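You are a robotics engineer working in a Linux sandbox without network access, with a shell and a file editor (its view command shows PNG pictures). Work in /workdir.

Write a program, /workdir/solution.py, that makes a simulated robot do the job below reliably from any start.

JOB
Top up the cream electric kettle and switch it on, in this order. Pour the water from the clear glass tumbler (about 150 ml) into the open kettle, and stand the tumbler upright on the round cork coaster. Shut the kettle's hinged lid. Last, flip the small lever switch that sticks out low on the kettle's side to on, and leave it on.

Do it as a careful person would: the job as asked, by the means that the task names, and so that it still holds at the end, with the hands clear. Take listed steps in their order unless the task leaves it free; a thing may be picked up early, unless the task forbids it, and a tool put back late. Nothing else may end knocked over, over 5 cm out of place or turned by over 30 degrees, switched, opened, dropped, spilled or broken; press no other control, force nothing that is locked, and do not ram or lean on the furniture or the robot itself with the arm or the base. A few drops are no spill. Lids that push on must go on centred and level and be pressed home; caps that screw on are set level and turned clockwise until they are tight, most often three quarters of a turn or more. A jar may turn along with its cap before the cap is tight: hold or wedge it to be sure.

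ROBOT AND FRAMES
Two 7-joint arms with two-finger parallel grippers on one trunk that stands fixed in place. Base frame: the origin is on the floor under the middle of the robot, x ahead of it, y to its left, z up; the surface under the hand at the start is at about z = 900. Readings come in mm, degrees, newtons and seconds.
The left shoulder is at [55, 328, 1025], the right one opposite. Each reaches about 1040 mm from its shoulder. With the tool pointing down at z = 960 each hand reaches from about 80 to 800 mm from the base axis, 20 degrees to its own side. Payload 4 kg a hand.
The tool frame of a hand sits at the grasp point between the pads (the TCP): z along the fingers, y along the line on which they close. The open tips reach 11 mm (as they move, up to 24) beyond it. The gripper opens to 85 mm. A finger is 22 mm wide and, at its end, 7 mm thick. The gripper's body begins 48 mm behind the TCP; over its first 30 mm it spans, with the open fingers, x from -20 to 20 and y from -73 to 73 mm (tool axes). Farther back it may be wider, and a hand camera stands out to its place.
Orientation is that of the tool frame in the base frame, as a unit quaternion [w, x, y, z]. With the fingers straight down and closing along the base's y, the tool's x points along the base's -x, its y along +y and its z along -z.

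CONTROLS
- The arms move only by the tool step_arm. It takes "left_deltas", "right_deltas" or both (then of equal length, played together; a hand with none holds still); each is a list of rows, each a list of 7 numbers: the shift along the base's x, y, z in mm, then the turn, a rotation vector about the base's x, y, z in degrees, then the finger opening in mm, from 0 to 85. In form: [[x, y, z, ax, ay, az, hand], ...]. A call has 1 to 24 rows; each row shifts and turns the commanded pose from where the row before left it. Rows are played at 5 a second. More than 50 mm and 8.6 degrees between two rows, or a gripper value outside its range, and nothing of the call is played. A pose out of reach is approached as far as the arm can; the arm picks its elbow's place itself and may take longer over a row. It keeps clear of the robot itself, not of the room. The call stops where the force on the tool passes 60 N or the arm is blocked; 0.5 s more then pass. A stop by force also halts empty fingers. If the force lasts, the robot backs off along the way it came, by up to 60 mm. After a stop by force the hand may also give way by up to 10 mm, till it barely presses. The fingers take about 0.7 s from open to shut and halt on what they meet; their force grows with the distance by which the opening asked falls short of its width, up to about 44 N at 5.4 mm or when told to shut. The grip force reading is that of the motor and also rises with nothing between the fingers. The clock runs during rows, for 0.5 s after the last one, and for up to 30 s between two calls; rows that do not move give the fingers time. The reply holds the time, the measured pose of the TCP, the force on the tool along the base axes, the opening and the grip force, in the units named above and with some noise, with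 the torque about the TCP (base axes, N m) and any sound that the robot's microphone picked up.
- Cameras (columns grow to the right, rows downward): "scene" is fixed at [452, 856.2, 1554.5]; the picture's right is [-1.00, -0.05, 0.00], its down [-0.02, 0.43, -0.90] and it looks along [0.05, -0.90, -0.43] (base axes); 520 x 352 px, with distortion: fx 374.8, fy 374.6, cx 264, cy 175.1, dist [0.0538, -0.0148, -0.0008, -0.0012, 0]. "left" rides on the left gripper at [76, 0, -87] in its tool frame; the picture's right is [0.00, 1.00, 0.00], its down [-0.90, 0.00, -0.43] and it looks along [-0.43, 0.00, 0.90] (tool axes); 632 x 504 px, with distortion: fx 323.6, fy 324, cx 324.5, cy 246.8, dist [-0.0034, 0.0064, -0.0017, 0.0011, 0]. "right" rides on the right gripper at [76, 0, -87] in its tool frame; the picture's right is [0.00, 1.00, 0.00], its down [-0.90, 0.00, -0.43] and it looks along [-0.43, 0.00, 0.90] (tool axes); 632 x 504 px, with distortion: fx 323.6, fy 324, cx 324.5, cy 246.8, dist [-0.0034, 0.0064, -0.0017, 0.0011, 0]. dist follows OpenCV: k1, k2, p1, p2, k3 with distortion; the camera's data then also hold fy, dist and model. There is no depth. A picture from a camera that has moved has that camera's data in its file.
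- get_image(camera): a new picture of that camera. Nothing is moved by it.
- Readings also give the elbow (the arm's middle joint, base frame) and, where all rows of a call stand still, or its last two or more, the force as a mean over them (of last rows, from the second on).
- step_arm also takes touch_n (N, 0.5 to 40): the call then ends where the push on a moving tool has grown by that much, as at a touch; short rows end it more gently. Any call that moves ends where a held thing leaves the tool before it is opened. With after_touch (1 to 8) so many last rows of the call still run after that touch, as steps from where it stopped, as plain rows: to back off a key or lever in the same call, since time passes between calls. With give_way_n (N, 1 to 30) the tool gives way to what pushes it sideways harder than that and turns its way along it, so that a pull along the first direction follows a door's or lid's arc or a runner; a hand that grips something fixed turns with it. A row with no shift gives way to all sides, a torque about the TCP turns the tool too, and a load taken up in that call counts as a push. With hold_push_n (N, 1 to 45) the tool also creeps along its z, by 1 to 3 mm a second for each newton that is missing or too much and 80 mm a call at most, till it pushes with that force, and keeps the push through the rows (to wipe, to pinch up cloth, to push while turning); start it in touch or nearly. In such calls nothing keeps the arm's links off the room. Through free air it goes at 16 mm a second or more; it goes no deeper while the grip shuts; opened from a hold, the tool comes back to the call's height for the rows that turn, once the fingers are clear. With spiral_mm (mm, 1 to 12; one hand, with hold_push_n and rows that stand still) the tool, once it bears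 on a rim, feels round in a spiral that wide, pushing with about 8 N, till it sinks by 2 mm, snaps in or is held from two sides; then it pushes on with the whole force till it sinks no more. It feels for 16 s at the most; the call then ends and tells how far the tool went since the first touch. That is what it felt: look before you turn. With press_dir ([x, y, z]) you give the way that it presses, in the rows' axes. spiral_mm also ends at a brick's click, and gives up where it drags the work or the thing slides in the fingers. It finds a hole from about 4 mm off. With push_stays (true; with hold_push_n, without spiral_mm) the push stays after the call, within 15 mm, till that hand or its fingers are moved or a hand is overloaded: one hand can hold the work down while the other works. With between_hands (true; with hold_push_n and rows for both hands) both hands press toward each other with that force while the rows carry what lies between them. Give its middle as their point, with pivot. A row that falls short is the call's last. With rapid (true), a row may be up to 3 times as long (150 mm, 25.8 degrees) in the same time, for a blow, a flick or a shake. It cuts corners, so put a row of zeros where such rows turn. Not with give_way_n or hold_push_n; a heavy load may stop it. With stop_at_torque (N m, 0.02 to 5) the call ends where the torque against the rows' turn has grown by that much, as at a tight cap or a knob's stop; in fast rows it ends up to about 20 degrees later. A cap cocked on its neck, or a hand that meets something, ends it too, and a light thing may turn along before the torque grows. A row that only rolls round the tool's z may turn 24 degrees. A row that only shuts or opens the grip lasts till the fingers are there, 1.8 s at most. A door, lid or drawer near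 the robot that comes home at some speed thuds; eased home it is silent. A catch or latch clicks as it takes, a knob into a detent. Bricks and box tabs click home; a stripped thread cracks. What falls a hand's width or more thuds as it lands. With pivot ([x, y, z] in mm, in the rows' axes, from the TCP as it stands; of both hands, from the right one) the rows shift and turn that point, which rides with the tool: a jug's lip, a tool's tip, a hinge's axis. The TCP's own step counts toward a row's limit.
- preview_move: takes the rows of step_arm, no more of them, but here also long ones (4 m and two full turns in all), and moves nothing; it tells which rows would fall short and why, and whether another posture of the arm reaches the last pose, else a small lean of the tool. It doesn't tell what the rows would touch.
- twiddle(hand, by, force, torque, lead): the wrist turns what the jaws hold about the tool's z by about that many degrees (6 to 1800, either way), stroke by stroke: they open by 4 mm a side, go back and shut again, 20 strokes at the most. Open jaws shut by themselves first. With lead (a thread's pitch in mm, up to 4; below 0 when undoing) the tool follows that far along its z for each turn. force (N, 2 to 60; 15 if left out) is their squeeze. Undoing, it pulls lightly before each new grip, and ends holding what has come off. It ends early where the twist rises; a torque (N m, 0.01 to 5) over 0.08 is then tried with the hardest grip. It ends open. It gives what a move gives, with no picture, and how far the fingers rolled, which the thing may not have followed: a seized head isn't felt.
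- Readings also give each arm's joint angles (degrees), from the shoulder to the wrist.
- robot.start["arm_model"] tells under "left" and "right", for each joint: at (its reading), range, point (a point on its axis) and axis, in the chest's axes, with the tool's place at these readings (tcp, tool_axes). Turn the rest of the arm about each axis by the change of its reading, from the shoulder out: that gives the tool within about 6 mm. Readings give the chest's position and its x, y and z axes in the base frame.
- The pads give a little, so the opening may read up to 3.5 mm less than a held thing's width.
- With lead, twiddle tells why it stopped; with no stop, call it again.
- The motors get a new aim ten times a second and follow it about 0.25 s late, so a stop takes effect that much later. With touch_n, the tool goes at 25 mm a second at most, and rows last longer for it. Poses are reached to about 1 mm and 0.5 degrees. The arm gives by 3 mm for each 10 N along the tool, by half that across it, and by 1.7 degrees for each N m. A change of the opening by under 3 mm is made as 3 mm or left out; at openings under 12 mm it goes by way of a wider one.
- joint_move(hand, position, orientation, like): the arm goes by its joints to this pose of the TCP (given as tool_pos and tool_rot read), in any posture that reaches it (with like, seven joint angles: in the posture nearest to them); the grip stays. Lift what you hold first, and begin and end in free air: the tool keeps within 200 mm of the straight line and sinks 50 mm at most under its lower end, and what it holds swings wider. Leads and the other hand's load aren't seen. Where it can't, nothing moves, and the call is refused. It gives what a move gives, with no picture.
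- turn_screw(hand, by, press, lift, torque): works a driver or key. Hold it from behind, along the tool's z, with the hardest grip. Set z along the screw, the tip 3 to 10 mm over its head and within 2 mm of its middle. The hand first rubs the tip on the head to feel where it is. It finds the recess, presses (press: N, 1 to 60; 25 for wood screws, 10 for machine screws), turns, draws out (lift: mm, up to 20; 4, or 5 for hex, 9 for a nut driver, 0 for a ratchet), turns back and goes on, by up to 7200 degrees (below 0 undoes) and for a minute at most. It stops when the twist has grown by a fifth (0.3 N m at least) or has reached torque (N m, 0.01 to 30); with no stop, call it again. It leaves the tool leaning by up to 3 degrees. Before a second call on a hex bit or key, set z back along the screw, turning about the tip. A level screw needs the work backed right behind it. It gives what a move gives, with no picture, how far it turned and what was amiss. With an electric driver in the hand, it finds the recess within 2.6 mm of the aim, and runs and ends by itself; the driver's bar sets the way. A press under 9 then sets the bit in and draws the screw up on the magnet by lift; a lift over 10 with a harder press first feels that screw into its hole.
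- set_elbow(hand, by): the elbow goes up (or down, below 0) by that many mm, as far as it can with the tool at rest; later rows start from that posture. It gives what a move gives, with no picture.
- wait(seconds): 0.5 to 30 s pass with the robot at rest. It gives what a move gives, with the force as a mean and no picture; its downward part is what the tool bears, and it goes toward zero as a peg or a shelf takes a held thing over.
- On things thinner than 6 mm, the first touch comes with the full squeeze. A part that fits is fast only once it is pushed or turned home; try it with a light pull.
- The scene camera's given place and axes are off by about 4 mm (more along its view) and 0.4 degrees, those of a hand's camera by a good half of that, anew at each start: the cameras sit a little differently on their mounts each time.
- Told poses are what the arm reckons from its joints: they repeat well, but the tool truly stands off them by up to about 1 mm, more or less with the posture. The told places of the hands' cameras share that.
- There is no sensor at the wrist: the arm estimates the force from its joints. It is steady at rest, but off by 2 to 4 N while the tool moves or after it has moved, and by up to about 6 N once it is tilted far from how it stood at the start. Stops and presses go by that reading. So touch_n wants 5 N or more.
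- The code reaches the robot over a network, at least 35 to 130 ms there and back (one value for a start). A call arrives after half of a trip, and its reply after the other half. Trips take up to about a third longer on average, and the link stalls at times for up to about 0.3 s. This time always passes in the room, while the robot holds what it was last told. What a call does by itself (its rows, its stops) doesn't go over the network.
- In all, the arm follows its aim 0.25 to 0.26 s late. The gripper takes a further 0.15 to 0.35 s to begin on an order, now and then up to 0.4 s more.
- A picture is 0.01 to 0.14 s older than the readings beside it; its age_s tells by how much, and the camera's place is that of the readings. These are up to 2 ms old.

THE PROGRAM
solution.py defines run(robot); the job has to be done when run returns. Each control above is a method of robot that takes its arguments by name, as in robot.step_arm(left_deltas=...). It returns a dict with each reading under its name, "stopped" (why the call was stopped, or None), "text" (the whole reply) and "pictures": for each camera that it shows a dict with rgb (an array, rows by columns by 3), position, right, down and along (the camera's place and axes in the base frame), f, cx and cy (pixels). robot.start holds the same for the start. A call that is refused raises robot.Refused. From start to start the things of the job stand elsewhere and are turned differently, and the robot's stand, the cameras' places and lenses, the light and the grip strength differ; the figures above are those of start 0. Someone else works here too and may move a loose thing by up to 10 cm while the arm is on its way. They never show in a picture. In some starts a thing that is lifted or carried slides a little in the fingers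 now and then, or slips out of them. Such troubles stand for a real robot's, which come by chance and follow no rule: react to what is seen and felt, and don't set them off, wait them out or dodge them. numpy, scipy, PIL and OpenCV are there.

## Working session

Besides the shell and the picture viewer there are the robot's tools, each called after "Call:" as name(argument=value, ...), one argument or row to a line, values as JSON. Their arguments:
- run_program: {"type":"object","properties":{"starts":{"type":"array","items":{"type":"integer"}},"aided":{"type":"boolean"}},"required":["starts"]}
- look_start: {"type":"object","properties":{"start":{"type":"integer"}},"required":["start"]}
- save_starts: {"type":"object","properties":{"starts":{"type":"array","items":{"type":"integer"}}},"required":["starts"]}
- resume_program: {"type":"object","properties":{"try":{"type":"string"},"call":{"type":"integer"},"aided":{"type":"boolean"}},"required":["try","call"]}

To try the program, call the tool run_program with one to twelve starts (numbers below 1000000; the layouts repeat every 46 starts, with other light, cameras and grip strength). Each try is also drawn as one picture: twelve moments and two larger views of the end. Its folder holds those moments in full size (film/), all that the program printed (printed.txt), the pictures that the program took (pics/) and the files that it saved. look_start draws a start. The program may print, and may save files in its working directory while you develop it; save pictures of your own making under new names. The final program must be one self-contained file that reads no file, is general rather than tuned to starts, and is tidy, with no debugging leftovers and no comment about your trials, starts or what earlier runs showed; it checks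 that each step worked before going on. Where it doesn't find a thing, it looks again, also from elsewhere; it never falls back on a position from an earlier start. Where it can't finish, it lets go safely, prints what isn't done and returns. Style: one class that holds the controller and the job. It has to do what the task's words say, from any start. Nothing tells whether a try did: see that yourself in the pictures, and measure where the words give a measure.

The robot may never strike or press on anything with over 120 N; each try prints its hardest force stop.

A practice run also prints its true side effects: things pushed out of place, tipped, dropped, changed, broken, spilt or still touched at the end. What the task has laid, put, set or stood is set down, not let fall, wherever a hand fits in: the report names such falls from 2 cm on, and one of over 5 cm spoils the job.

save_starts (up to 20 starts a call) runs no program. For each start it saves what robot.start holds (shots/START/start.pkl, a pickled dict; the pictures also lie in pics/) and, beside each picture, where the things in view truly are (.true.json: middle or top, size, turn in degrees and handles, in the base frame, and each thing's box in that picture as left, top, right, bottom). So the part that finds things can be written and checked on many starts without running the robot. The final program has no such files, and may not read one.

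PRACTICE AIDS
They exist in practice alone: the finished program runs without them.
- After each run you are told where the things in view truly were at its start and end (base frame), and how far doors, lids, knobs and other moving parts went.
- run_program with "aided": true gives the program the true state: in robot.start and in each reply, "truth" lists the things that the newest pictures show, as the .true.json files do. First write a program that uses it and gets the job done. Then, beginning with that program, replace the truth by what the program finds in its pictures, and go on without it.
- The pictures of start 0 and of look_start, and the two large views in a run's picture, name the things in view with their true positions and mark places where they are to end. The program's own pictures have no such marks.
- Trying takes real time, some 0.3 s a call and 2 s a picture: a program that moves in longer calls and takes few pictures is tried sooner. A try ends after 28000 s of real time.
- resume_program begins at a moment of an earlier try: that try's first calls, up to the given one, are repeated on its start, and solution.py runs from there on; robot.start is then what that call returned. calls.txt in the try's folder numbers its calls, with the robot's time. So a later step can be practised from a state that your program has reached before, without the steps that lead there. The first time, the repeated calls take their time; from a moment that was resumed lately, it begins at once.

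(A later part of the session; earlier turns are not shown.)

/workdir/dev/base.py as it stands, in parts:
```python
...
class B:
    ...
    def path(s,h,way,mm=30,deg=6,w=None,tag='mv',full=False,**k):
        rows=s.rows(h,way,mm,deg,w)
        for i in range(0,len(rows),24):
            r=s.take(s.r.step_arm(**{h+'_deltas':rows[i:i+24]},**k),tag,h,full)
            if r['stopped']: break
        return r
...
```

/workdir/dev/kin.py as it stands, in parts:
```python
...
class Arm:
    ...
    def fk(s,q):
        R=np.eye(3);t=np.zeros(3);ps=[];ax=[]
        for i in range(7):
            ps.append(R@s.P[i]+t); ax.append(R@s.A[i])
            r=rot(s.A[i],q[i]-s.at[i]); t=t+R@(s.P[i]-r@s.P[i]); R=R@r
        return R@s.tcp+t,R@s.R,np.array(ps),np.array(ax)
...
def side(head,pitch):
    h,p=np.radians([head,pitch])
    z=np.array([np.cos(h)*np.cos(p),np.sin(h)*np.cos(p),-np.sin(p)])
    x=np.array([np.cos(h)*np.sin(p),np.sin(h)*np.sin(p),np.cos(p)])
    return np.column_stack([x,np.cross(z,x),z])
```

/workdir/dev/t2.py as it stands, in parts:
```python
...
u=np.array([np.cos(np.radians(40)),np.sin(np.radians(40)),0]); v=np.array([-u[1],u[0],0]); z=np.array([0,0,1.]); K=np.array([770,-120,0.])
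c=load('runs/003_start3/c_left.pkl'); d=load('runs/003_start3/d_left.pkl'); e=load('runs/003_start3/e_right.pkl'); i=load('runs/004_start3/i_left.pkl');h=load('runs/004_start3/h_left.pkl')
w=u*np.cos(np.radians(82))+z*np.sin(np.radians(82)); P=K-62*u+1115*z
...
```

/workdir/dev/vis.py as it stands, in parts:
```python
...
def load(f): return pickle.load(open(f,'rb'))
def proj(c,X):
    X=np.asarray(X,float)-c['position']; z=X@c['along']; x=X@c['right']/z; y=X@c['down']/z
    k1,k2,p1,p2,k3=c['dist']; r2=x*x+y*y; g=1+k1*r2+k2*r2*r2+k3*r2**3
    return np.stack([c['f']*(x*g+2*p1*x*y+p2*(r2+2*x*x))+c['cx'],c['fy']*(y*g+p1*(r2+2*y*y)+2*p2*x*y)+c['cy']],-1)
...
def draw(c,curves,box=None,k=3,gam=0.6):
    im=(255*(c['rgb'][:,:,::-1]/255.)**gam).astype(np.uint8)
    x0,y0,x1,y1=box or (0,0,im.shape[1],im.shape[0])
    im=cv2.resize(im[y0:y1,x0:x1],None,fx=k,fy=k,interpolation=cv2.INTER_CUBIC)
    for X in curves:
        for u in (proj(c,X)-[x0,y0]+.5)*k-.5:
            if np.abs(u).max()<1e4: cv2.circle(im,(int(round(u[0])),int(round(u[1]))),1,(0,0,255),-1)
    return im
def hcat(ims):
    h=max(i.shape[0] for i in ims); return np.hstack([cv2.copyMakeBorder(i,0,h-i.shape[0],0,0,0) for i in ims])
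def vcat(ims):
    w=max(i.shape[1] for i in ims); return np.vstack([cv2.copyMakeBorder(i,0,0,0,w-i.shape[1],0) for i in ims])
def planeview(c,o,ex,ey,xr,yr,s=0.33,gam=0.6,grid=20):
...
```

Call:
run_program(
  starts=[13,33,7,4,20,26],
  aided=true,
)

```text
start 13: the program ran to its end; ended at 156 s after 103 calls; force stops 0; side effects: none; picture: runs/007_start13/film.png
truly, at the start (base frame, mm): tumbler middle [548.0, -77.0, 946.0], turned 111.0 degrees; electric kettle middle [746.0, -140.0, 1014.0], turned -140.0 degrees; coaster top [297.0, 84.0, 906.0], turned 162.0 degrees; kettle lid middle [729.0, -155.0, 1172.0], turned to 82.0 degrees (shut 0.0, open 82.0); kettle switch middle [665.0, -82.0, 938.0], turned to 0.0 degrees (shut 0.0, open 14.0); blue cloth middle [614.0, -339.0, 901.0], its own corners [[509.0, -255.0, 902.0], [526.0, -442.0, 902.0], [714.0, -416.0, 901.0], [693.0, -232.0, 902.0]], 95% lying open; sponge middle [570.0, 335.0, 916.0]; teacup middle [575.0, 200.0, 931.0], turned -70.0 degrees; coaster middle [297.0, 84.0, 903.0], turned 162.0 degrees; kitchen scale tare button middle [774.0, -420.0, 919.0], slid to -0.0 (shut 0.0, open 2.0); teacup middle [570.0, 70.0, 931.0], turned -120.0 degrees; creased tissue middle [667.0, 496.0, 902.0], its own corners [[617.0, 549.0, 903.0], [626.0, 437.0, 900.0], [718.0, 443.0, 902.0], [711.0, 554.0, 902.0]], 100% lying open; kettle base middle [770.0, -120.0, 911.0], turned -140.0 degrees; dip dish middle [705.0, 220.0, 915.0], turned -90.0 degrees; kitchen scale middle [860.0, -365.0, 909.0], turned -90.0 degrees; teaspoon middle [720.0, 330.0, 907.0], turned -20.0 degrees
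truly, at the end (base frame, mm): tumbler middle [548.0, -77.0, 946.0], turned 111.0 degrees; electric kettle middle [746.0, -140.0, 1014.0], turned -140.0 degrees; coaster top [297.0, 84.0, 906.0], turned 162.0 degrees; kettle lid middle [768.0, -123.0, 1115.0], turned to -0.0 degrees (shut 0.0, open 82.0); kettle switch middle [665.0, -82.0, 938.0], turned to 0.0 degrees (shut 0.0, open 14.0); teacup middle [570.0, 70.0, 931.0], turned -120.0 degrees; teacup middle [575.0, 200.0, 931.0], turned -70.0 degrees; coaster middle [297.0, 84.0, 903.0], turned 162.0 degrees; dip dish middle [705.0, 220.0, 915.0], turned -90.0 degrees
truly, parts that move: kettle lid turns from 0 (shut) to 82 (open) degrees: 82 at the start, -0 to 82 on the way, -0 at the end; kettle switch turns from 0 (shut) to 14 (open) degrees: 0 at the start, 0 to 0 on the way, 0 at the end; kitchen scale tare button slides from 0 (shut) to 2 (open) mm: -0 at the start, -0 to -0 on the way, -0 at the end

start 33: the program ran to its end; ended at 118 s after 59 calls; force stops 0; side effects: none; picture: runs/007_start33/film.png
truly, at the start (base frame, mm): tumbler middle [449.0, -370.0, 946.0], turned -109.0 degrees; electric kettle middle [746.0, -240.0, 1014.0], turned -140.0 degrees; coaster top [403.0, -100.0, 906.0], turned -73.0 degrees; kettle lid middle [729.0, -255.0, 1172.0], turned to 82.0 degrees (shut 0.0, open 82.0); kettle switch middle [665.0, -182.0, 938.0], turned to 0.0 degrees (shut 0.0, open 14.0); sponge middle [570.0, 235.0, 916.0]; coaster middle [403.0, -100.0, 903.0], turned -73.0 degrees; blue cloth middle [614.0, -439.0, 901.0], its own corners [[509.0, -355.0, 902.0], [526.0, -542.0, 902.0], [714.0, -516.0, 901.0], [693.0, -332.0, 902.0]], 95% lying open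; teacup middle [575.0, 100.0, 931.0], turned -70.0 degrees; creased tissue middle [667.0, 396.0, 902.0], its own corners [[617.0, 449.0, 903.0], [626.0, 337.0, 900.0], [718.0, 343.0, 902.0], [711.0, 454.0, 902.0]], 100% lying open; teacup middle [570.0, -30.0, 931.0], turned -120.0 degrees; wooden serving board middle [600.0, 630.0, 909.0], turned -86.0 degrees; teaspoon middle [720.0, 230.0, 907.0], turned -20.0 degrees
truly, at the end (base frame, mm): tumbler middle [404.0, -100.0, 952.0], turned -121.0 degrees; electric kettle middle [746.0, -240.0, 1014.0], turned -140.0 degrees; coaster top [403.0, -100.0, 906.0], turned -73.0 degrees; kettle lid middle [768.0, -223.0, 1115.0], turned to -0.0 degrees (shut 0.0, open 82.0); kettle switch middle [667.0, -182.0, 928.0], turned to 14.0 degrees (shut 0.0, open 14.0); teacup middle [575.0, 100.0, 931.0], turned -70.0 degrees; teacup middle [570.0, -30.0, 931.0], turned -120.0 degrees; sponge middle [570.0, 235.0, 916.0]; coaster middle [403.0, -100.0, 903.0], turned -73.0 degrees; dip dish middle [705.0, 120.0, 915.0], turned -90.0 degrees
truly, parts that move: kettle lid turns from 0 (shut) to 82 (open) degrees: 82 at the start, -0 to 82 on the way, -0 at the end; kettle switch turns from 0 (shut) to 14 (open) degrees: 0 at the start, 0 to 14 on the way, 14 at the end; kitchen scale tare button slides from 0 (shut) to 2 (open) mm: -0 at the start, -0 to -0 on the way, -0 at the end

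start 7: the program ran to its end; ended at 112 s after 59 calls; force stops 0; side effects: none; picture: runs/007_start7/film.png
truly, at the start (base frame, mm): tumbler middle [289.0, 99.0, 946.0], turned -95.0 degrees; electric kettle middle [746.0, -140.0, 1014.0], turned -140.0 degrees; coaster top [326.0, -76.0, 906.0], turned -118.0 degrees; kettle lid middle [729.0, -155.0, 1172.0], turned to 82.0 degrees (shut 0.0, open 82.0); kettle switch middle [665.0, -82.0, 938.0], turned to 0.0 degrees (shut 0.0, open 14.0); blue cloth middle [614.0, -339.0, 901.0], its own corners [[509.0, -255.0, 902.0], [526.0, -442.0, 902.0], [714.0, -416.0, 901.0], [693.0, -232.0, 902.0]], 95% lying open; sponge middle [570.0, 335.0, 916.0]; teacup middle [575.0, 200.0, 931.0], turned -70.0 degrees; kitchen scale tare button middle [774.0, -420.0, 919.0], slid to -0.0 (shut 0.0, open 2.0); teacup middle [570.0, 70.0, 931.0], turned -120.0 degrees; coaster middle [326.0, -76.0, 903.0], turned -118.0 degrees; creased tissue middle [667.0, 496.0, 902.0], its own corners [[617.0, 549.0, 903.0], [626.0, 437.0, 900.0], [718.0, 443.0, 902.0], [711.0, 554.0, 902.0]], 100% lying open; kettle base middle [770.0, -120.0, 911.0], turned -140.0 degrees; dip dish middle [705.0, 220.0, 915.0], turned -90.0 degrees; kitchen scale middle [860.0, -365.0, 909.0], turned -90.0 degrees; teaspoon middle [720.0, 330.0, 907.0], turned -20.0 degrees
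truly, at the end (base frame, mm): tumbler middle [326.0, -76.0, 952.0], turned -94.0 degrees; electric kettle middle [746.0, -140.0, 1014.0], turned -140.0 degrees; coaster top [326.0, -76.0, 906.0], turned -118.0 degrees; kettle lid middle [768.0, -123.0, 1115.0], turned to -0.0 degrees (shut 0.0, open 82.0); kettle switch middle [667.0, -82.0, 928.0], turned to 14.0 degrees (shut 0.0, open 14.0); teacup middle [570.0, 70.0, 931.0], turned -120.0 degrees; teacup middle [575.0, 200.0, 931.0], turned -70.0 degrees; coaster middle [326.0, -76.0, 903.0], turned -118.0 degrees; dip dish middle [705.0, 220.0, 915.0], turned -90.0 degrees; sponge middle [570.0, 335.0, 916.0]
truly, parts that move: kettle lid turns from 0 (shut) to 82 (open) degrees: 82 at the start, -0 to 82 on the way, -0 at the end; kettle switch turns from 0 (shut) to 14 (open) degrees: 0 at the start, 0 to 14 on the way, 14 at the end; kitchen scale tare button slides from 0 (shut) to 2 (open) mm: -0 at the start, -0 to -0 on the way, -0 at the end

start 4: the program ran to its end; ended at 111 s after 59 calls; force stops 0; side effects: none; picture: runs/007_start4/film.png
truly, at the start (base frame, mm): tumbler middle [420.0, -119.0, 946.0], turned 10.0 degrees; electric kettle middle [746.0, -140.0, 1014.0], turned -140.0 degrees; coaster top [290.0, 315.0, 906.0], turned -164.0 degrees; kettle lid middle [729.0, -155.0, 1172.0], turned to 82.0 degrees (shut 0.0, open 82.0); kettle switch middle [665.0, -82.0, 938.0], turned to 0.0 degrees (shut 0.0, open 14.0); coaster middle [290.0, 315.0, 903.0], turned -164.0 degrees; sponge middle [570.0, 335.0, 916.0]; teacup middle [575.0, 200.0, 931.0], turned -70.0 degrees; blue cloth middle [614.0, -339.0, 901.0], its own corners [[509.0, -255.0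, 902.0], [526.0, -442.0, 902.0], [714.0, -416.0, 901.0], [693.0, -232.0, 902.0]], 95% lying open; teacup middle [570.0, 70.0, 931.0], turned -120.0 degrees; creased tissue middle [667.0, 496.0, 902.0], its own corners [[617.0, 549.0, 903.0], [626.0, 437.0, 900.0], [718.0, 443.0, 902.0], [711.0, 554.0, 902.0]], 100% lying open; dip dish middle [705.0, 220.0, 915.0], turned -90.0 degrees; teaspoon middle [720.0, 330.0, 907.0], turned -20.0 degrees
truly, at the end (base frame, mm): tumbler middle [291.0, 315.0, 952.0], turned 5.0 degrees; electric kettle middle [746.0, -140.0, 1014.0], turned -140.0 degrees; coaster top [290.0, 315.0, 906.0], turned -164.0 degrees; kettle lid middle [768.0, -123.0, 1115.0], turned to -0.0 degrees (shut 0.0, open 82.0); kettle switch middle [667.0, -82.0, 928.0], turned to 14.0 degrees (shut 0.0, open 14.0); teacup middle [570.0, 70.0, 931.0], turned -120.0 degrees; teacup middle [575.0, 200.0, 931.0], turned -70.0 degrees; dip dish middle [705.0, 220.0, 915.0], turned -90.0 degrees; sponge middle [570.0, 335.0, 916.0]
truly, parts that move: kettle lid turns from 0 (shut) to 82 (open) degrees: 82 at the start, -0 to 82 on the way, -0 at the end; kettle switch turns from 0 (shut) to 14 (open) degrees: 0 at the start, 0 to 14 on the way, 14 at the end; kitchen scale tare button slides from 0 (shut) to 2 (open) mm: -0 at the start, -0 to -0 on the way, -0 at the end

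start 20: the program ran to its end; ended at 114 s after 59 calls; force stops 0; side effects: none; picture: runs/007_start20/film.png
truly, at the start (base frame, mm): tumbler middle [494.0, -163.0, 946.0], turned -2.0 degrees; electric kettle middle [796.0, -190.0, 1014.0], turned -140.0 degrees; coaster top [448.0, 139.0, 906.0], turned -137.0 degrees; kettle lid middle [779.0, -205.0, 1172.0], turned to 82.0 degrees (shut 0.0, open 82.0); kettle switch middle [715.0, -132.0, 938.0], turned to 0.0 degrees (shut 0.0, open 14.0); coaster middle [448.0, 139.0, 903.0], turned -137.0 degrees; sponge middle [620.0, 285.0, 916.0]; teacup middle [625.0, 150.0, 931.0], turned -70.0 degrees; blue cloth middle [664.0, -389.0, 901.0], its own corners [[559.0, -305.0, 902.0], [576.0, -492.0, 902.0], [764.0, -466.0, 901.0], [743.0, -282.0, 902.0]], 95% lying open; creased tissue middle [717.0, 446.0, 902.0], its own corners [[667.0, 499.0, 903.0], [676.0, 387.0, 900.0], [768.0, 393.0, 902.0], [761.0, 504.0, 902.0]], 100% lying open; teacup middle [620.0, 20.0, 931.0], turned -120.0 degrees
truly, at the end (base frame, mm): tumbler middle [449.0, 138.0, 952.0], turned -20.0 degrees; electric kettle middle [796.0, -190.0, 1014.0], turned -140.0 degrees; coaster top [448.0, 139.0, 906.0], turned -137.0 degrees; kettle lid middle [818.0, -173.0, 1115.0], turned to -0.0 degrees (shut 0.0, open 82.0); kettle switch middle [717.0, -132.0, 928.0], turned to 14.0 degrees (shut 0.0, open 14.0); teacup middle [620.0, 20.0, 931.0], turned -120.0 degrees; teacup middle [625.0, 150.0, 931.0], turned -70.0 degrees; coaster middle [448.0, 139.0, 903.0], turned -137.0 degrees; sponge middle [620.0, 285.0, 916.0]; dip dish middle [755.0, 170.0, 915.0], turned -90.0 degrees
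truly, parts that move: kettle lid turns from 0 (shut) to 82 (open) degrees: 82 at the start, -0 to 82 on the way, -0 at the end; kettle switch turns from 0 (shut) to 14 (open) degrees: 0 at the start, 0 to 14 on the way, 14 at the end; kitchen scale tare button slides from 0 (shut) to 2 (open) mm: -0 at the start, -0 to -0 on the way, -0 at the end

start 26: the program ran to its end; ended at 114 s after 59 calls; force stops 0; side effects: none; picture: runs/007_start26/film.png
truly, at the start (base frame, mm): tumbler middle [274.0, -53.0, 946.0], turned 90.0 degrees; electric kettle middle [746.0, -190.0, 1014.0], turned -140.0 degrees; coaster top [289.0, 122.0, 906.0], turned -75.0 degrees; kettle lid middle [729.0, -205.0, 1172.0], turned to 82.0 degrees (shut 0.0, open 82.0); kettle switch middle [665.0, -132.0, 938.0], turned to 0.0 degrees (shut 0.0, open 14.0); sponge middle [570.0, 285.0, 916.0]; coaster middle [289.0, 122.0, 903.0], turned -75.0 degrees; teacup middle [575.0, 150.0, 931.0], turned -70.0 degrees; blue cloth middle [614.0, -389.0, 901.0], its own corners [[509.0, -305.0, 902.0], [526.0, -492.0, 902.0], [714.0, -466.0, 901.0], [693.0, -282.0, 902.0]], 95% lying open; creased tissue middle [667.0, 446.0, 902.0], its own corners [[617.0, 499.0, 903.0], [626.0, 387.0, 900.0], [718.0, 393.0, 902.0], [711.0, 504.0, 902.0]], 100% lying open; cloth drawer middle [456.0, -265.0, 746.0], slid to 0.0 (shut 0.0, open 370.0); teacup middle [570.0, 20.0, 931.0], turned -120.0 degrees; tea drawer middle [456.0, 185.0, 746.0], slid to -0.0 (shut 0.0, open 370.0); dip dish middle [705.0, 170.0, 915.0], turned -90.0 degrees; teaspoon middle [720.0, 280.0, 907.0], turned -20.0 degrees
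truly, at the end (base frame, mm): tumbler middle [294.0, 136.0, 952.0], turned 96.0 degrees; electric kettle middle [746.0, -190.0, 1014.0], turned -140.0 degrees; kettle lid middle [768.0, -173.0, 1115.0], turned to -0.0 degrees (shut 0.0, open 82.0); kettle switch middle [667.0, -132.0, 928.0], turned to 14.0 degrees (shut 0.0, open 14.0); teacup middle [570.0, 20.0, 931.0], turned -120.0 degrees; teacup middle [575.0, 150.0, 931.0], turned -70.0 degrees; sponge middle [570.0, 285.0, 916.0]; dip dish middle [705.0, 170.0, 915.0], turned -90.0 degrees; coaster middle [289.0, 122.0, 903.0], turned -75.0 degrees
truly, parts that move: kettle lid turns from 0 (shut) to 82 (open) degrees: 82 at the start, -0 to 82 on the way, -0 at the end; kettle switch turns from 0 (shut) to 14 (open) degrees: 0 at the start, 0 to 14 on the way, 14 at the end; cloth drawer slides from 0 (shut) to 370 (open) mm: 0 at the start, 0 to 0 on the way, 0 at the end; tea drawer slides from 0 (shut) to 370 (open) mm: -0 at the start, -0 to -0 on the way, -0 at the end; kitchen scale tare button slides from 0 (shut) to 2 (open) mm: -0 at the start, -0 to -0 on the way, -0 at the end
```

```bash
cd /workdir; grep -v '^ *$' runs/007_start13/printed.txt | cut -c1-230 | sed -n '7,22p'; echo ...;  grep -v '^ *$' runs/007_start13/printed.txt | cut -c1-250 | tail -7; echo; grep -v '^ *$' runs/007_start26/printed.txt | cut -c1-150 | sed -n '14,52p' | grep -v '^mv'; grep -h 'lid t\|sw t' runs/007_start4/printed.txt | cut -c1-250
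```

```text
mv t 27.9 p [559.8, 27.8, 1289.1] q [22, 8, 4, 74, 150, -56, -141] F [-0.4, -2.2, -1.4] w 85.3 0.2 el [114.1, 314.2, 1442.0]  
     tumbler [548.0, -77.0, 946.0] 0 in tool [-216.9   76.1  275.7] coaster [297.0, 84.0, 906.0]
     heading -47 -5.0 clear 31
mv t 33.7 p [477.5, -69.8, 1134.4] q [97, 78, 139, 92, 99, -88, -171] F [-0.6, -2.2, 0.3] w 85.3 0.1 el [26.1, -82.2, 1106.1]  
     tumbler [548.0, -77.0, 946.0] 0 in tool [-98.7   0.4 175.5] coaster [297.0, 84.0, 906.0]
mv t 35.4 p [477.5, -71.1, 1020.0] q [98, 112, 146, 114, 80, -81, -175] F [-0.8, -0.3, -0.2] w 85.3 0.1 el [23.1, -59.0, 866.9]  
     tumbler [548.0, -77.0, 946.0] 0 in tool [-43.1  -0.1  92.9] coaster [297.0, 84.0, 906.0]
mv t 36.3 p [477.4, -71.2, 1020.2] q [98, 111, 146, 114, 80, -81, -175] F [-0.8, -0.5, -0.1] w 85.3 0.1 el [23.2, -59.0, 868.0]  
     tumbler [548.0, -77.0, 946.0] 0 in tool [-43.   -0.5  93.1] coaster [297.0, 84.0, 906.0]
mv t 38.0 p [477.7, -71.1, 1019.4] q [98, 112, 146, 114, 80, -80, -175] F [-0.9, -0.1, -0.8] w 0.0 1.9 el [22.2, -59.0, 866.9]  
     tumbler [548.0, -77.0, 946.0] 0 in tool [-42.4  -0.1  92.6] coaster [297.0, 84.0, 906.0]
mv t 38.9 p [479.2, -71.1, 1018.1] q [98, 112, 146, 114, 80, -80, -175] F [-1.9, -0.4, -0.5] w 0.0 26.0 el [23.2, -58.9, 866.9]  
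     tumbler [548.0, -77.0, 946.0] 0 in tool [-41.7   0.   90.7] coaster [297.0, 84.0, 906.0]
mv t 40.3 p [547.7, -77.2, 1054.2] q [98, 102, 132, 109, 78, -60, -170] F [-1.6, -0.6, -0.1] w 0.0 25.3 el [18.9, -79.1, 934.1]  
     tumbler [548.0, -77.0, 946.0] 0 in tool [-103.6    0.1   31.2] coaster [297.0, 84.0, 906.0]
mv t 41.7 p [547.9, -77.4, 1054.1] q [98, 101, 131, 108, 78, -61, -170] F [-1.8, -1.1, 1.6] w 85.3 0.1 el [18.9, -79.9, 936.9]  
...
mv t 145.9 p [559.6, 29.3, 1289.6] q [-111, -21, -98, 73, 117, -75, -122] F [-0.8, -2.1, -1.8] w 85.3 0.1 el [103.0, 180.9, 1415.9]  
mv t 148.1 p [602.5, -26.1, 1052.0] q [-110, -37, -110, 99, 91, -49, -100] F [-2.6, -1.6, -0.9] w 0.0 25.4 el [136.0, 85.9, 1359.0]  
mv t 150.2 p [653.6, -74.2, 974.7] q [-117, -49, -117, 93, 78, -48, -96] F [-2.1, 0.0, 1.2] w 0.0 25.0 el [191.9, 35.3, 1295.0]  
sw t 152.4 p [654.0, -74.1, 969.1] q [-117, -50, -117, 93, 78, -48, -96] F [1.4, -0.9, 1.4] w 0.0 25.2 el [193.8, 34.1, 1292.2] stopped in row 8 (left hand): the force on the tool changed by as much as was asked; the commanded pose now lies on the ro
     sw 0.0
mv t 154.2 p [601.6, -26.8, 1052.6] q [-109, -37, -108, 100, 89, -49, -99] F [-0.2, 0.4, 0.3] w 0.0 25.4 el [133.1, 80.8, 1356.9]  
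mv t 156.1 p [500.7, 59.6, 1250.0] q [-92, -12, -87, 88, 123, -69, -113] F [0.3, -0.4, 0.8] w 0.0 25.5 el [51.1, 238.0, 1435.0]  

     tumbler [274.0, -53.0, 946.0] 0 in tool [ 1.4  0.3 -1.1] coaster [289.0, 122.0, 906.0]
     tumbler [274.0, -53.0, 946.0] 0 in tool [ 1.7 -0.3 -0.2] coaster [289.0, 122.0, 906.0]
     tumbler [275.0, -53.0, 966.0] 1 in tool [ 2.1 -0.7  0. ] coaster [289.0, 122.0, 906.0]
     tumbler [274.0, -55.0, 1056.0] 0 in tool [ 1.2 -0.6 -0.2] coaster [289.0, 122.0, 906.0]
     tumbler [522.0, 20.0, 1131.0] 1 in tool [ 1.9 -1.3  0.3] coaster [289.0, 122.0, 906.0]
     tumbler [713.0, -13.0, 1198.0] 1 in tool [ 2.2 -1.5 -0.4] coaster [289.0, 122.0, 906.0]
     tumbler [810.0, -126.0, 1178.0] 0 in tool [ 1.5 -2.   0.1] coaster [289.0, 122.0, 906.0]
pour 35 t 52.1 p [824.6, -113.3, 1190.2] q [21, 43, -10, 59, 120, -10, -74] F [0.8, 0.7, -3.5] w 74.1 26.7 el [329.0, 233.9, 1333.8]  
     tumbler [826.0, -113.0, 1191.0] 35 in tool [ 0.1 -1.5  0.6] coaster [289.0, 122.0, 906.0]
pour 79 t 57.9 p [831.4, -133.7, 1199.7] q [2, 58, -58, 58, 160, 1, -34] F [2.4, 0.3, -1.4] w 74.1 27.3 el [412.8, 326.0, 1253.9]  
     tumbler [833.0, -133.0, 1200.0] 79 in tool [-1.6 -0.6  0.6] coaster [289.0, 122.0, 906.0]
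pour 118 t 61.9 p [808.9, -153.1, 1210.5] q [-3, 74, -84, 54, 156, -9, 35] F [-0.1, -0.1, -1.6] w 74.1 27.9 el [462.1, 358.9, 1145.2]  
     tumbler [810.0, -153.0, 1211.0] 118 in tool [-1.1  0.1  0.5] coaster [289.0, 122.0, 906.0]
w t 64.6 p [809.0, -153.0, 1210.8] q [-3, 74, -84, 54, 156, -9, 35] F [0.1, 0.0, -1.6] w 74.1 27.7 el [462.1, 358.9, 1145.2]  
     tumbler [811.0, -127.0, 1178.0] 0 in tool [ 1.7 -1.5  0.4] coaster [289.0, 122.0, 906.0]
     heading -107 -107.0 clear 129
     tumbler [302.0, 162.0, 1141.0] 16 in tool [10.8 -0.6  3.4] coaster [289.0, 122.0, 906.0]
     tumbler [291.0, 130.0, 1025.0] 6 in tool [ 9.9 -0.3  3. ] coaster [289.0, 122.0, 906.0]
     tumbler [289.0, 125.0, 1000.0] 9 in tool [10.1 -0.8  3.1] coaster [289.0, 122.0, 906.0]
     tumbler [294.0, 136.0, 952.0] 0 in tool [-39.6   0.1  12.2] coaster [289.0, 122.0, 906.0]
     tumbler [294.0, 136.0, 952.0] 0 in tool [-135.    -3.6  197.5] coaster [289.0, 122.0, 906.0]
lid t 94.7 p [718.4, -156.3, 1212.0] q [10, 48, -68, 51, 59, 45, -16] F [1.1, 1.6, 0.7] w 0.0 25.2 el [367.9, 288.0, 1309.0]  click
lid t 94.0 p [718.5, -105.4, 1211.3] q [4, 41, -55, 59, 38, 37, -7] F [-0.8, -3.0, -1.8] w 0.0 26.6 el [330.0, 318.1, 1348.1]  click
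lid t 95.8 p [761.1, -69.4, 1149.4] q [-2, 47, -58, 62, 40, 31, -2] F [1.2, -2.9, -2.3] w 0.0 26.4 el [362.9, 348.0, 1317.0]  
sw t 107.4 p [653.1, -73.0, 955.5] q [21, 37, -15, 95, 41, -1, -28] F [-0.2, -1.4, -1.6] w 0.0 26.4 el [300.1, 245.0, 1360.1]  click
```

```bash
cd /workdir; grep -v '^ *$' runs/007_start26/printed.txt | cut -c1-190 | sed -n '38,54p'; for s in 33 7 4 20; do echo == $s; grep  'heading\|^mv\|^pour\|^lid\|^sw' runs/007_start$s/printed.txt | sed 's/ t .* p / /; s/F .* w /w/; s/stopped.*/STOP/' | awk '{printf "%s | ", $0} END{print ""}' | sed 's/mv //g; s/\.[0-9]//g; s/, /,/g; s/  */ /g' | cut -c1-1500; done
```

```text
     heading -107 -107.0 clear 129
mv t 75.0 p [303.9, 170.4, 1133.7] q [-51, 79, -134, 109, 30, 76, 28] F [-1.4, -1.2, -3.2] w 73.1 24.6 el [307.8, 660.0, 1109.0]  
     tumbler [302.0, 162.0, 1141.0] 16 in tool [10.8 -0.6  3.4] coaster [289.0, 122.0, 906.0]
mv t 76.9 p [292.8, 136.2, 1016.9] q [-52, 99, -122, 125, 43, 62, 33] F [-1.0, -0.9, -3.2] w 73.1 25.1 el [304.8, 667.0, 961.0] stopped in row 6 (left hand): the arm was blocked (upper arm o
     tumbler [291.0, 130.0, 1025.0] 6 in tool [ 9.9 -0.3  3. ] coaster [289.0, 122.0, 906.0]
mv t 78.0 p [291.0, 133.9, 1005.0] q [-52, 99, -121, 126, 45, 62, 34] F [-0.2, -1.4, -3.5] w 73.1 24.6 el [305.9, 666.2, 962.0] stopped in row 3 (left hand): the arm was blocked (upper arm o
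mv t 80.1 p [290.7, 131.8, 992.0] q [-52, 99, -119, 126, 46, 61, 34] F [0.3, -0.7, -3.2] w 73.1 24.0 el [307.2, 664.9, 961.9] stopped in row 8 (left hand): the arm was blocked (upper arm on 
     tumbler [289.0, 125.0, 1000.0] 9 in tool [10.1 -0.8  3.1] coaster [289.0, 122.0, 906.0]
mv t 81.2 p [291.2, 131.6, 993.1] q [-52, 99, -119, 126, 46, 61, 34] F [-0.2, -1.2, -0.7] w 85.3 0.0 el [307.2, 664.9, 961.9]  
     tumbler [294.0, 136.0, 952.0] 0 in tool [-39.6   0.1  12.2] coaster [289.0, 122.0, 906.0]
mv t 85.2 p [309.6, 199.5, 1182.2] q [-53, 68, -136, 97, 25, 86, 32] F [0.1, -0.6, 0.4] w 85.3 0.1 el [280.9, 651.1, 1183.1]  
     tumbler [294.0, 136.0, 952.0] 0 in tool [-135.    -3.6  197.5] coaster [289.0, 122.0, 906.0]
mv t 87.5 p [560.4, 29.9, 1289.6] q [-31, 33, -98, 72, 40, 60, -6] F [1.0, 0.3, 0.4] w 85.3 0.0 el [246.2, 456.9, 1379.8]  
mv t 90.7 p [668.7, -196.6, 1211.7] q [14, 45, -65, 57, 64, 43, -27] F [0.7, 1.1, 1.1] w 0.0 24.7 el [347.0, 269.1, 1327.1]  
lid t 94.7 p [718.4, -156.3, 1212.0] q [10, 48, -68, 51, 59, 45, -16] F [1.1, 1.6, 0.7] w 0.0 25.2 el [367.9, 288.0, 1309.0]  click
     lid -0.0
lid t 96.4 p [761.1, -119.6, 1149.6] q [3, 54, -69, 56, 60, 38, -13] F [0.8, 1.3, 0.2] w 0.0 24.5 el [395.0, 322.1, 1279.0]  
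== 33
[410,-37,1269] q [16,9,-13,70,147,-78,-123] w85 0 el [124,318,1441] | [559,28,1289] q [15,8,-5,74,152,-56,-143] w85 0 el [117,321,1442] | heading -69 -68 clear 141 | [422,-304,1134] q [67,27,16,76,147,-32,-147] w85 0 el [141,155,1399] | [422,-303,994] q [15,66,-72,106,159,43,-105] w85 0 el [431,239,1201] | [449,-370,942] q [23,75,-69,92,164,39,-104] w85 0 el [437,182,1140] | [449,-370,944] q [23,74,-68,92,164,39,-103] w75 27 el [435,182,1143] | [448,-369,964] q [23,72,-68,92,160,38,-102] w75 28 el [430,183,1163] | [448,-370,1054] q [23,59,-67,89,146,30,-99] w75 27 el [392,197,1245] | [520,20,1130] q [-46,48,-91,118,150,5,-100] w75 28 el [267,560,1309] | [713,-62,1196] q [-10,37,-52,81,141,-6,-111] w75 27 el [306,379,1363] | [809,-177,1176] q [19,50,-20,49,141,-18,-123] w75 27 el [362,229,1300] | pour 35 [824,-162,1190] q [26,46,-10,52,148,-10,-103] w75 27 el [336,203,1315] | pour 79 [831,-182,1198] q [10,58,-51,51,165,0,-43] w75 27 el [412,276,1249] | pour 118 [809,-204,1210] q [4,76,-85,48,165,-7,28] w75 27 el [464,309,1136] | [807,-177,1176] q [6,63,-73,48,64,24,-5] w75 27 el [430,298,1222] | [712,-62,1195] q [-15,44,-67,82,62,8,-22] w75 27 el [335,413,1333] | heading -81 -80 clear 63 | [394,-50,1133] q [-34,49,-107,111,50,31,-5] w75 26 el [312,518,1303] | [400,-90,992] q [-13,46,-54,129,51,-34,9] w75 27 el [350,407,1319] | [404,-99,956] q [-8,51,-48,129,48,-39,16] w75 27 el [378,382,1294] | [403,-99,949] q [-7,51,-47,129,47,-40,17] w75 27 el [382,379,1290] STOP | [403,-99,
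== 7
[409,-39,1269] q [16,9,-13,71,147,-77,-123] w85 0 el [120,318,1440] | [560,30,1290] q [15,8,-4,73,152,-57,-142] w85 0 el [118,320,1442] | heading -108 -107 clear 118 | [309,166,1134] q [-17,4,-6,107,137,-96,-56] w85 0 el [85,343,1445] | [309,168,993] q [-25,35,-7,122,131,-85,-21] w85 0 el [274,435,1371] | [289,98,943] q [-17,41,-11,131,120,-71,-12] w85 0 el [321,417,1343] | [289,99,944] q [-17,41,-11,131,120,-71,-12] w75 39 el [320,417,1343] | [289,99,963] q [-18,38,-11,130,121,-73,-14] w75 39 el [304,415,1357] | [288,98,1054] q [-19,23,-12,127,122,-84,-30] w75 39 el [212,389,1412] | [519,21,1129] q [-5,14,-16,119,79,-48,-48] w75 39 el [158,344,1434] | [712,36,1195] q [0,26,-12,87,94,-35,-75] w75 39 el [240,335,1405] | [808,-78,1176] q [15,42,-6,61,105,-29,-94] w75 39 el [332,261,1337] | pour 35 [824,-62,1190] q [15,40,-11,65,105,-14,-57] w75 39 el [321,263,1347] | pour 79 [833,-81,1198] q [-6,59,-65,63,146,1,-15] w75 38 el [414,377,1246] | pour 118 [809,-103,1210] q [-9,73,-84,59,147,-10,42] w75 37 el [454,402,1152] | [808,-78,1175] q [-8,66,-90,60,77,29,-8] w75 37 el [438,396,1199] | [711,37,1197] q [-32,58,-94,86,76,23,-19] w75 37 el [353,527,1252] | heading -98 -98 clear 121 | [333,-26,1133] q [-29,67,-121,110,50,50,7] w75 36 el [388,528,1197] | [327,-66,991] q [-28,80,-91,127,84,11,-2] w74 35 el [418,537,1102] | [326,-73,955] q [-26,86,-88,128,102,14,-15] w74 36 el [430,527,1062] | [326,-73,948] q [-26,86,-87,128,102,13,-13] w74 35 el [431,527,1057] STOP | [326,-73,948] 
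== 4
[409,-40,1269] q [10,10,-21,70,149,-77,-124] w85 0 el [128,323,1440] | [560,30,1289] q [9,8,-12,73,154,-56,-144] w85 0 el [119,326,1440] | heading -75 -74 clear 75 | [399,-52,1133] q [11,4,-20,108,128,-41,-104] w85 0 el [84,331,1444] | [400,-49,994] q [12,30,-10,137,57,-61,-8] w85 0 el [264,291,1389] | [419,-119,944] q [21,42,-12,130,45,-61,-1] w85 0 el [321,233,1341] | [420,-118,944] q [22,41,-12,130,44,-61,-1] w75 32 el [320,233,1340] | [420,-119,963] q [21,38,-13,130,45,-58,-3] w75 32 el [304,242,1356] | [420,-118,1054] q [17,24,-16,126,55,-47,-22] w75 32 el [221,285,1411] | [520,19,1130] q [-1,13,-11,120,78,-49,-48] w75 32 el [156,337,1434] | [712,36,1195] q [4,25,-6,88,91,-38,-74] w75 32 el [239,323,1406] | [809,-77,1177] q [17,42,-1,61,102,-31,-93] w75 32 el [329,251,1338] | pour 35 [823,-64,1191] q [18,40,-7,65,98,-15,-53] w75 32 el [316,254,1350] | pour 79 [831,-81,1198] q [19,44,2,64,68,-32,18] w75 32 el [337,238,1327] | pour 118 [808,-105,1210] q [17,51,3,61,61,-53,60] w75 32 el [372,239,1292] | [808,-77,1178] q [-8,60,-76,60,56,21,2] w75 32 el [416,388,1241] | [712,36,1195] q [-32,50,-82,86,52,14,-2] w75 32 el [325,508,1299] | heading -79 -80 clear 174 | [281,364,1133] q [-90,82,-139,108,23,86,34] w75 31 el [43,746,1083] | [288,324,993] q [-93,111,-124,126,36,75,40] w75 32 el [23,723,879] | [289,316,959] q [-97,111,-114,128,38,71,48] w75 32 el [-2,721,881] | [290,315,950] q [-98,109,-110,128,37,69,52] w75 32 el [-12,722,893] STOP | [290,315,950] q [-98,109,-110,128
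== 20
[410,-39,1271] q [24,9,-3,70,145,-78,-122] w85 0 el [120,308,1441] | [559,28,1288] q [22,8,4,74,150,-57,-141] w85 0 el [114,313,1442] | heading -56 -56 clear 72 | [455,-105,1134] q [38,8,-5,102,154,-23,-147] w85 0 el [111,296,1441] | [454,-102,994] q [-6,58,-72,133,167,57,-120] w85 0 el [409,379,1254] | [493,-163,943] q [2,67,-66,121,171,55,-117] w85 0 el [445,325,1194] | [493,-162,944] q [2,67,-66,121,171,55,-117] w74 42 el [446,328,1194] | [494,-162,964] q [1,64,-68,121,167,54,-117] w74 42 el [434,329,1215] | [493,-163,1053] q [-2,51,-73,118,156,43,-115] w74 41 el [382,352,1295] | [519,18,1130] q [-46,48,-91,118,151,5,-102] w74 41 el [266,557,1312] | [762,-12,1196] q [-13,41,-50,73,146,-16,-111] w74 41 el [324,398,1344] | [859,-127,1176] q [13,55,-25,38,149,-26,-125] w74 41 el [396,255,1267] | pour 35 [873,-113,1190] q [18,51,-15,44,148,-16,-99] w74 41 el [371,232,1291] | pour 79 [881,-131,1198] q [8,61,-47,42,146,-10,-25] w74 41 el [423,287,1232] | pour 118 [860,-154,1210] q [5,73,-70,36,145,-22,35] w74 40 el [460,306,1153] | [858,-127,1176] q [22,53,6,39,113,-34,-113] w74 40 el [373,206,1277] | [761,-12,1195] q [8,33,-9,75,99,-32,-84] w74 40 el [285,306,1378] | heading -75 -74 clear 79 | [433,188,1133] q [-20,6,0,112,120,-79,-64] w74 41 el [97,350,1443] | [444,148,991] q [-22,32,-4,130,99,-73,-19] w74 41 el [266,418,1381] | [448,138,958] q [-20,38,-5,130,95,-71,-13] w74 41 el [301,426,1356] | [448,138,950] q [-21,40,-5,131,94,-71,-10] w74 41 el [308,430,1348] STOP | [448,
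```

```bash
cd /workdir && cat > dev/t5.py <<'E'
import sys; sys.path.insert(0,'dev')
from kin import *
np.set_printoptions(precision=0,suppress=True,linewidth=200)
st=pickle.load(open('shots/0/start.pkl','rb')); a=Arm(st,'left')
def follow(q,p1,R1,W=np.ones(7),n=30,lam=1e-3):
    q=np.array(q,float); p0,R0=a.fk(q)[:2]; rv=Rot.from_matrix(R1@R0.T).as_rotvec()
    for t in np.linspace(0,1,n+1)[1:]:
        p=p0+(np.array(p1)-p0)*t; R=Rot.from_rotvec(rv*t).as_matrix()@R0
        for it in range(6):
            x,Rx,ps,ax=a.fk(q); e=np.r_[(p-x)/300,Rot.from_matrix(R@Rx.T).as_rotvec()]
            J=np.vstack([np.cross(ax,x-ps).T/300,ax.T])*W
            q=np.clip(q+np.degrees(W*(J.T@np.linalg.solve(J@J.T+lam*np.eye(6),e))),a.rng[:,0],a.rng[:,1])
    return q
cases=[([67,27,16,76,147,-32,-147],(422,-303,994),side(-68,17),[15,66,-72,106,159,43,-105]),
([-32,50,-82,86,52,14,-2],(281,364,1133),side(-80,32),[-90,82,-139,108,23,86,34]),
([15,8,-5,74,152,-56,-143],(422,-304,1134),side(-68,40),[67,27,16,76,147,-32,-147]),
([23,59,-67,89,146,30,-99],(520,20,1130),side(-62,17),[-46,48,-91,118,150,5,-100]),
([15,8,-4,73,152,-57,-142],(309,166,1134),side(-107,40),[-17,4,-6,107,137,-96,-56]),
([-19,23,-12,127,122,-84,-30],(519,21,1129),side(-62,17),[-5,14,-16,119,79,-48,-48]),
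([11,4,-20,108,128,-41,-104],(400,-49,994),side(-74,17),[12,30,-10,137,57,-61,-8]),
([8,33,-9,75,99,-32,-84],(433,188,1133),side(-74,32),[-20,6,0,112,120,-79,-64]),
([22,8,4,74,150,-56,-141],(477.5,-69.8,1134.4),side(-5,40),[97,78,139,92,99,-88,-171])]
for q0,p,R,q1 in cases: print(follow(q0,p,R),q1)
E
python3 dev/t5.py
```

```text
[  19.   58.  -60.  106.  167.   39. -123.] [15, 66, -72, 106, 159, 43, -105]
[ -90.   83. -139.  108.   23.   86.   34.] [-90, 82, -139, 108, 23, 86, 34]
[  51.   27.  -10.   75.  172.  -29. -164.] [67, 27, 16, 76, 147, -32, -147]
[ -46.   48.  -91.  118.  152.    4. -102.] [-46, 48, -91, 118, 150, 5, -100]
[ -7.   4.   5. 107. 137. -97. -56.] [-17, 4, -6, 107, 137, -96, -56]
[ -5.  14. -15. 120.  78. -48. -47.] [-5, 14, -16, 119, 79, -48, -48]
[  7.  31. -17. 137.  56. -58.  -6.] [12, 30, -10, 137, 57, -61, -8]
[-21.   6.  -1. 112. 121. -79. -64.] [-20, 6, 0, 112, 120, -79, -64]
[ 109.   63.  118.   92.  119.  -64. -175.] [97, 78, 139, 92, 99, -88, -171]
```

```bash
cd /workdir && cat > dev/t6.py <<'E'
import sys; sys.path.insert(0,'dev')
from vis import *
def tr(c,name,key='centre'):
    for t in c['truth']:
        if t['name']==name and key in t: return t
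rows=[]
for nm in ('v1','v2','b0'):
    r=[]
    for s in (13,33,7,4,20,26):
        c=load(f'runs/007_start{s}/{nm}_left.pkl'); T=np.array(tr(c,'tumbler')['centre']); u=proj(c,T+[0,0,25]).round().astype(int)
        h=55 if nm!='b0' else 82
        im=cv2.getRectSubPix(c['rgb'][:,:,::-1].copy(),(2*h,2*h),(float(u[0]),float(u[1])))
        r.append(cv2.resize((255*(im/255.)**0.7).astype(np.uint8),(250,250),interpolation=cv2.INTER_CUBIC))
    rows.append(hcat(r))
rows.append(hcat([draw(load(f'runs/007_start{s}/{n}_left.pkl'),[],None,0.593,0.8) for s,n in((13,'v1'),(33,'v2'),(4,'v1'),(20,'k'))]))
cv2.imwrite('dev/m1.png',vcat(rows))
E
python3 dev/t6.py
```

```text
(no output)
```

View /workdir/dev/m1.png

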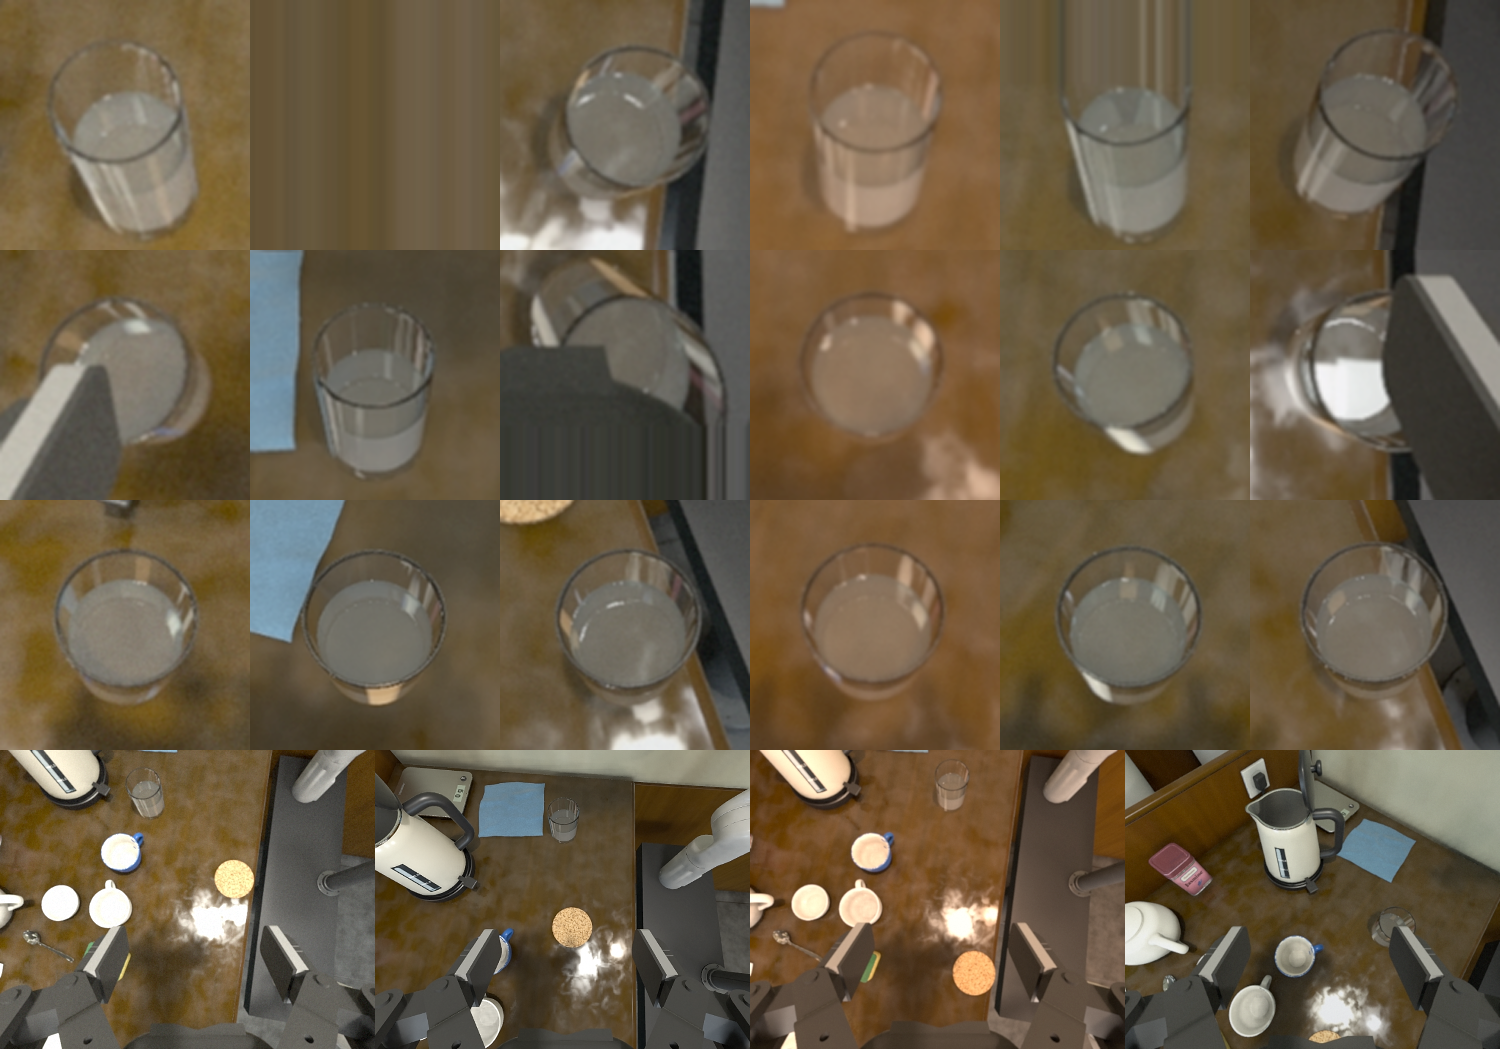

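```bash
cd /workdir && cat >> dev/vis.py <<'E'
def tr(c,name,key='centre'):
    for t in c['truth']:
        if t['name']==name and key in t: return t
def D(a): a=np.radians(a); return np.stack([np.cos(a),np.sin(a),0*a],-1)
Z=np.array([0,0,1.])
def trueK(c):
    k=tr(c,'electric kettle'); return np.array([round((k['centre'][0]+24)/10)*10,round((k['centre'][1]+20)/10)*10,0.])
E
cat > dev/t7.py <<'E'
import sys; sys.path.insert(0,'dev')
from vis import *
def unwrap(c):
    K=trueK(c); a=np.arange(70,200,0.3); z=np.arange(1120,905,-0.5)
    X=K+D(a)[None]*(60+(1112-z)*0.099)[:,None,None]+Z*z[:,None,None]
    uv=proj(c,X).astype(np.float32); im=cv2.remap((255*(c['rgb'][:,:,::-1]/255.)**.7).astype(np.uint8),uv[...,0],uv[...,1],cv2.INTER_CUBIC); ov=im.copy()
    for x in range(70,200,10): u=int((x-70)/.3); cv2.line(ov,(u,0),(u,999),(0,255,0)); cv2.putText(im,str(x),(u,10),0,.35,(0,0,255))
    for y in range(920,1120,20): v=int((1120-y)/.5); cv2.line(ov,(0,v),(999,v),(0,255,0)); cv2.putText(im,str(y),(0,v),0,.35,(0,0,255))
    return cv2.addWeighted(im,.75,ov,.25,0)
d=load('runs/003_start3/d_left.pkl'); k=load('runs/007_start33/k_left.pkl'); v=load('runs/007_start33/v2_left.pkl'); s=load('runs/007_start33/s_left.pkl')
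u=D(40.)
A=planeview(d,trueK(d),-u,Z,(-100,150),(905,1130),0.5)
B=planeview(s,trueK(s),-u,Z,(-100,150),(905,1180),0.6)
t=load('runs/007_start4/t_left.pkl'); t2=load('runs/007_start4/v_left.pkl');t3=load('runs/007_start20/v_left.pkl'); sd=D(160.); st=D(250.)
cv2.imwrite('dev/m1.png',vcat([hcat([unwrap(d),unwrap(k),unwrap(v)]),hcat([A,B]+[planeview(c,trueK(c)+zz*Z,st,-sd,(-30,30),(-140,-60),0.25,grid=10) for c,zz in((t,942),(t2,932),(t3,932))])]))
E
python3 dev/t7.py
```

```text
(no output)
```

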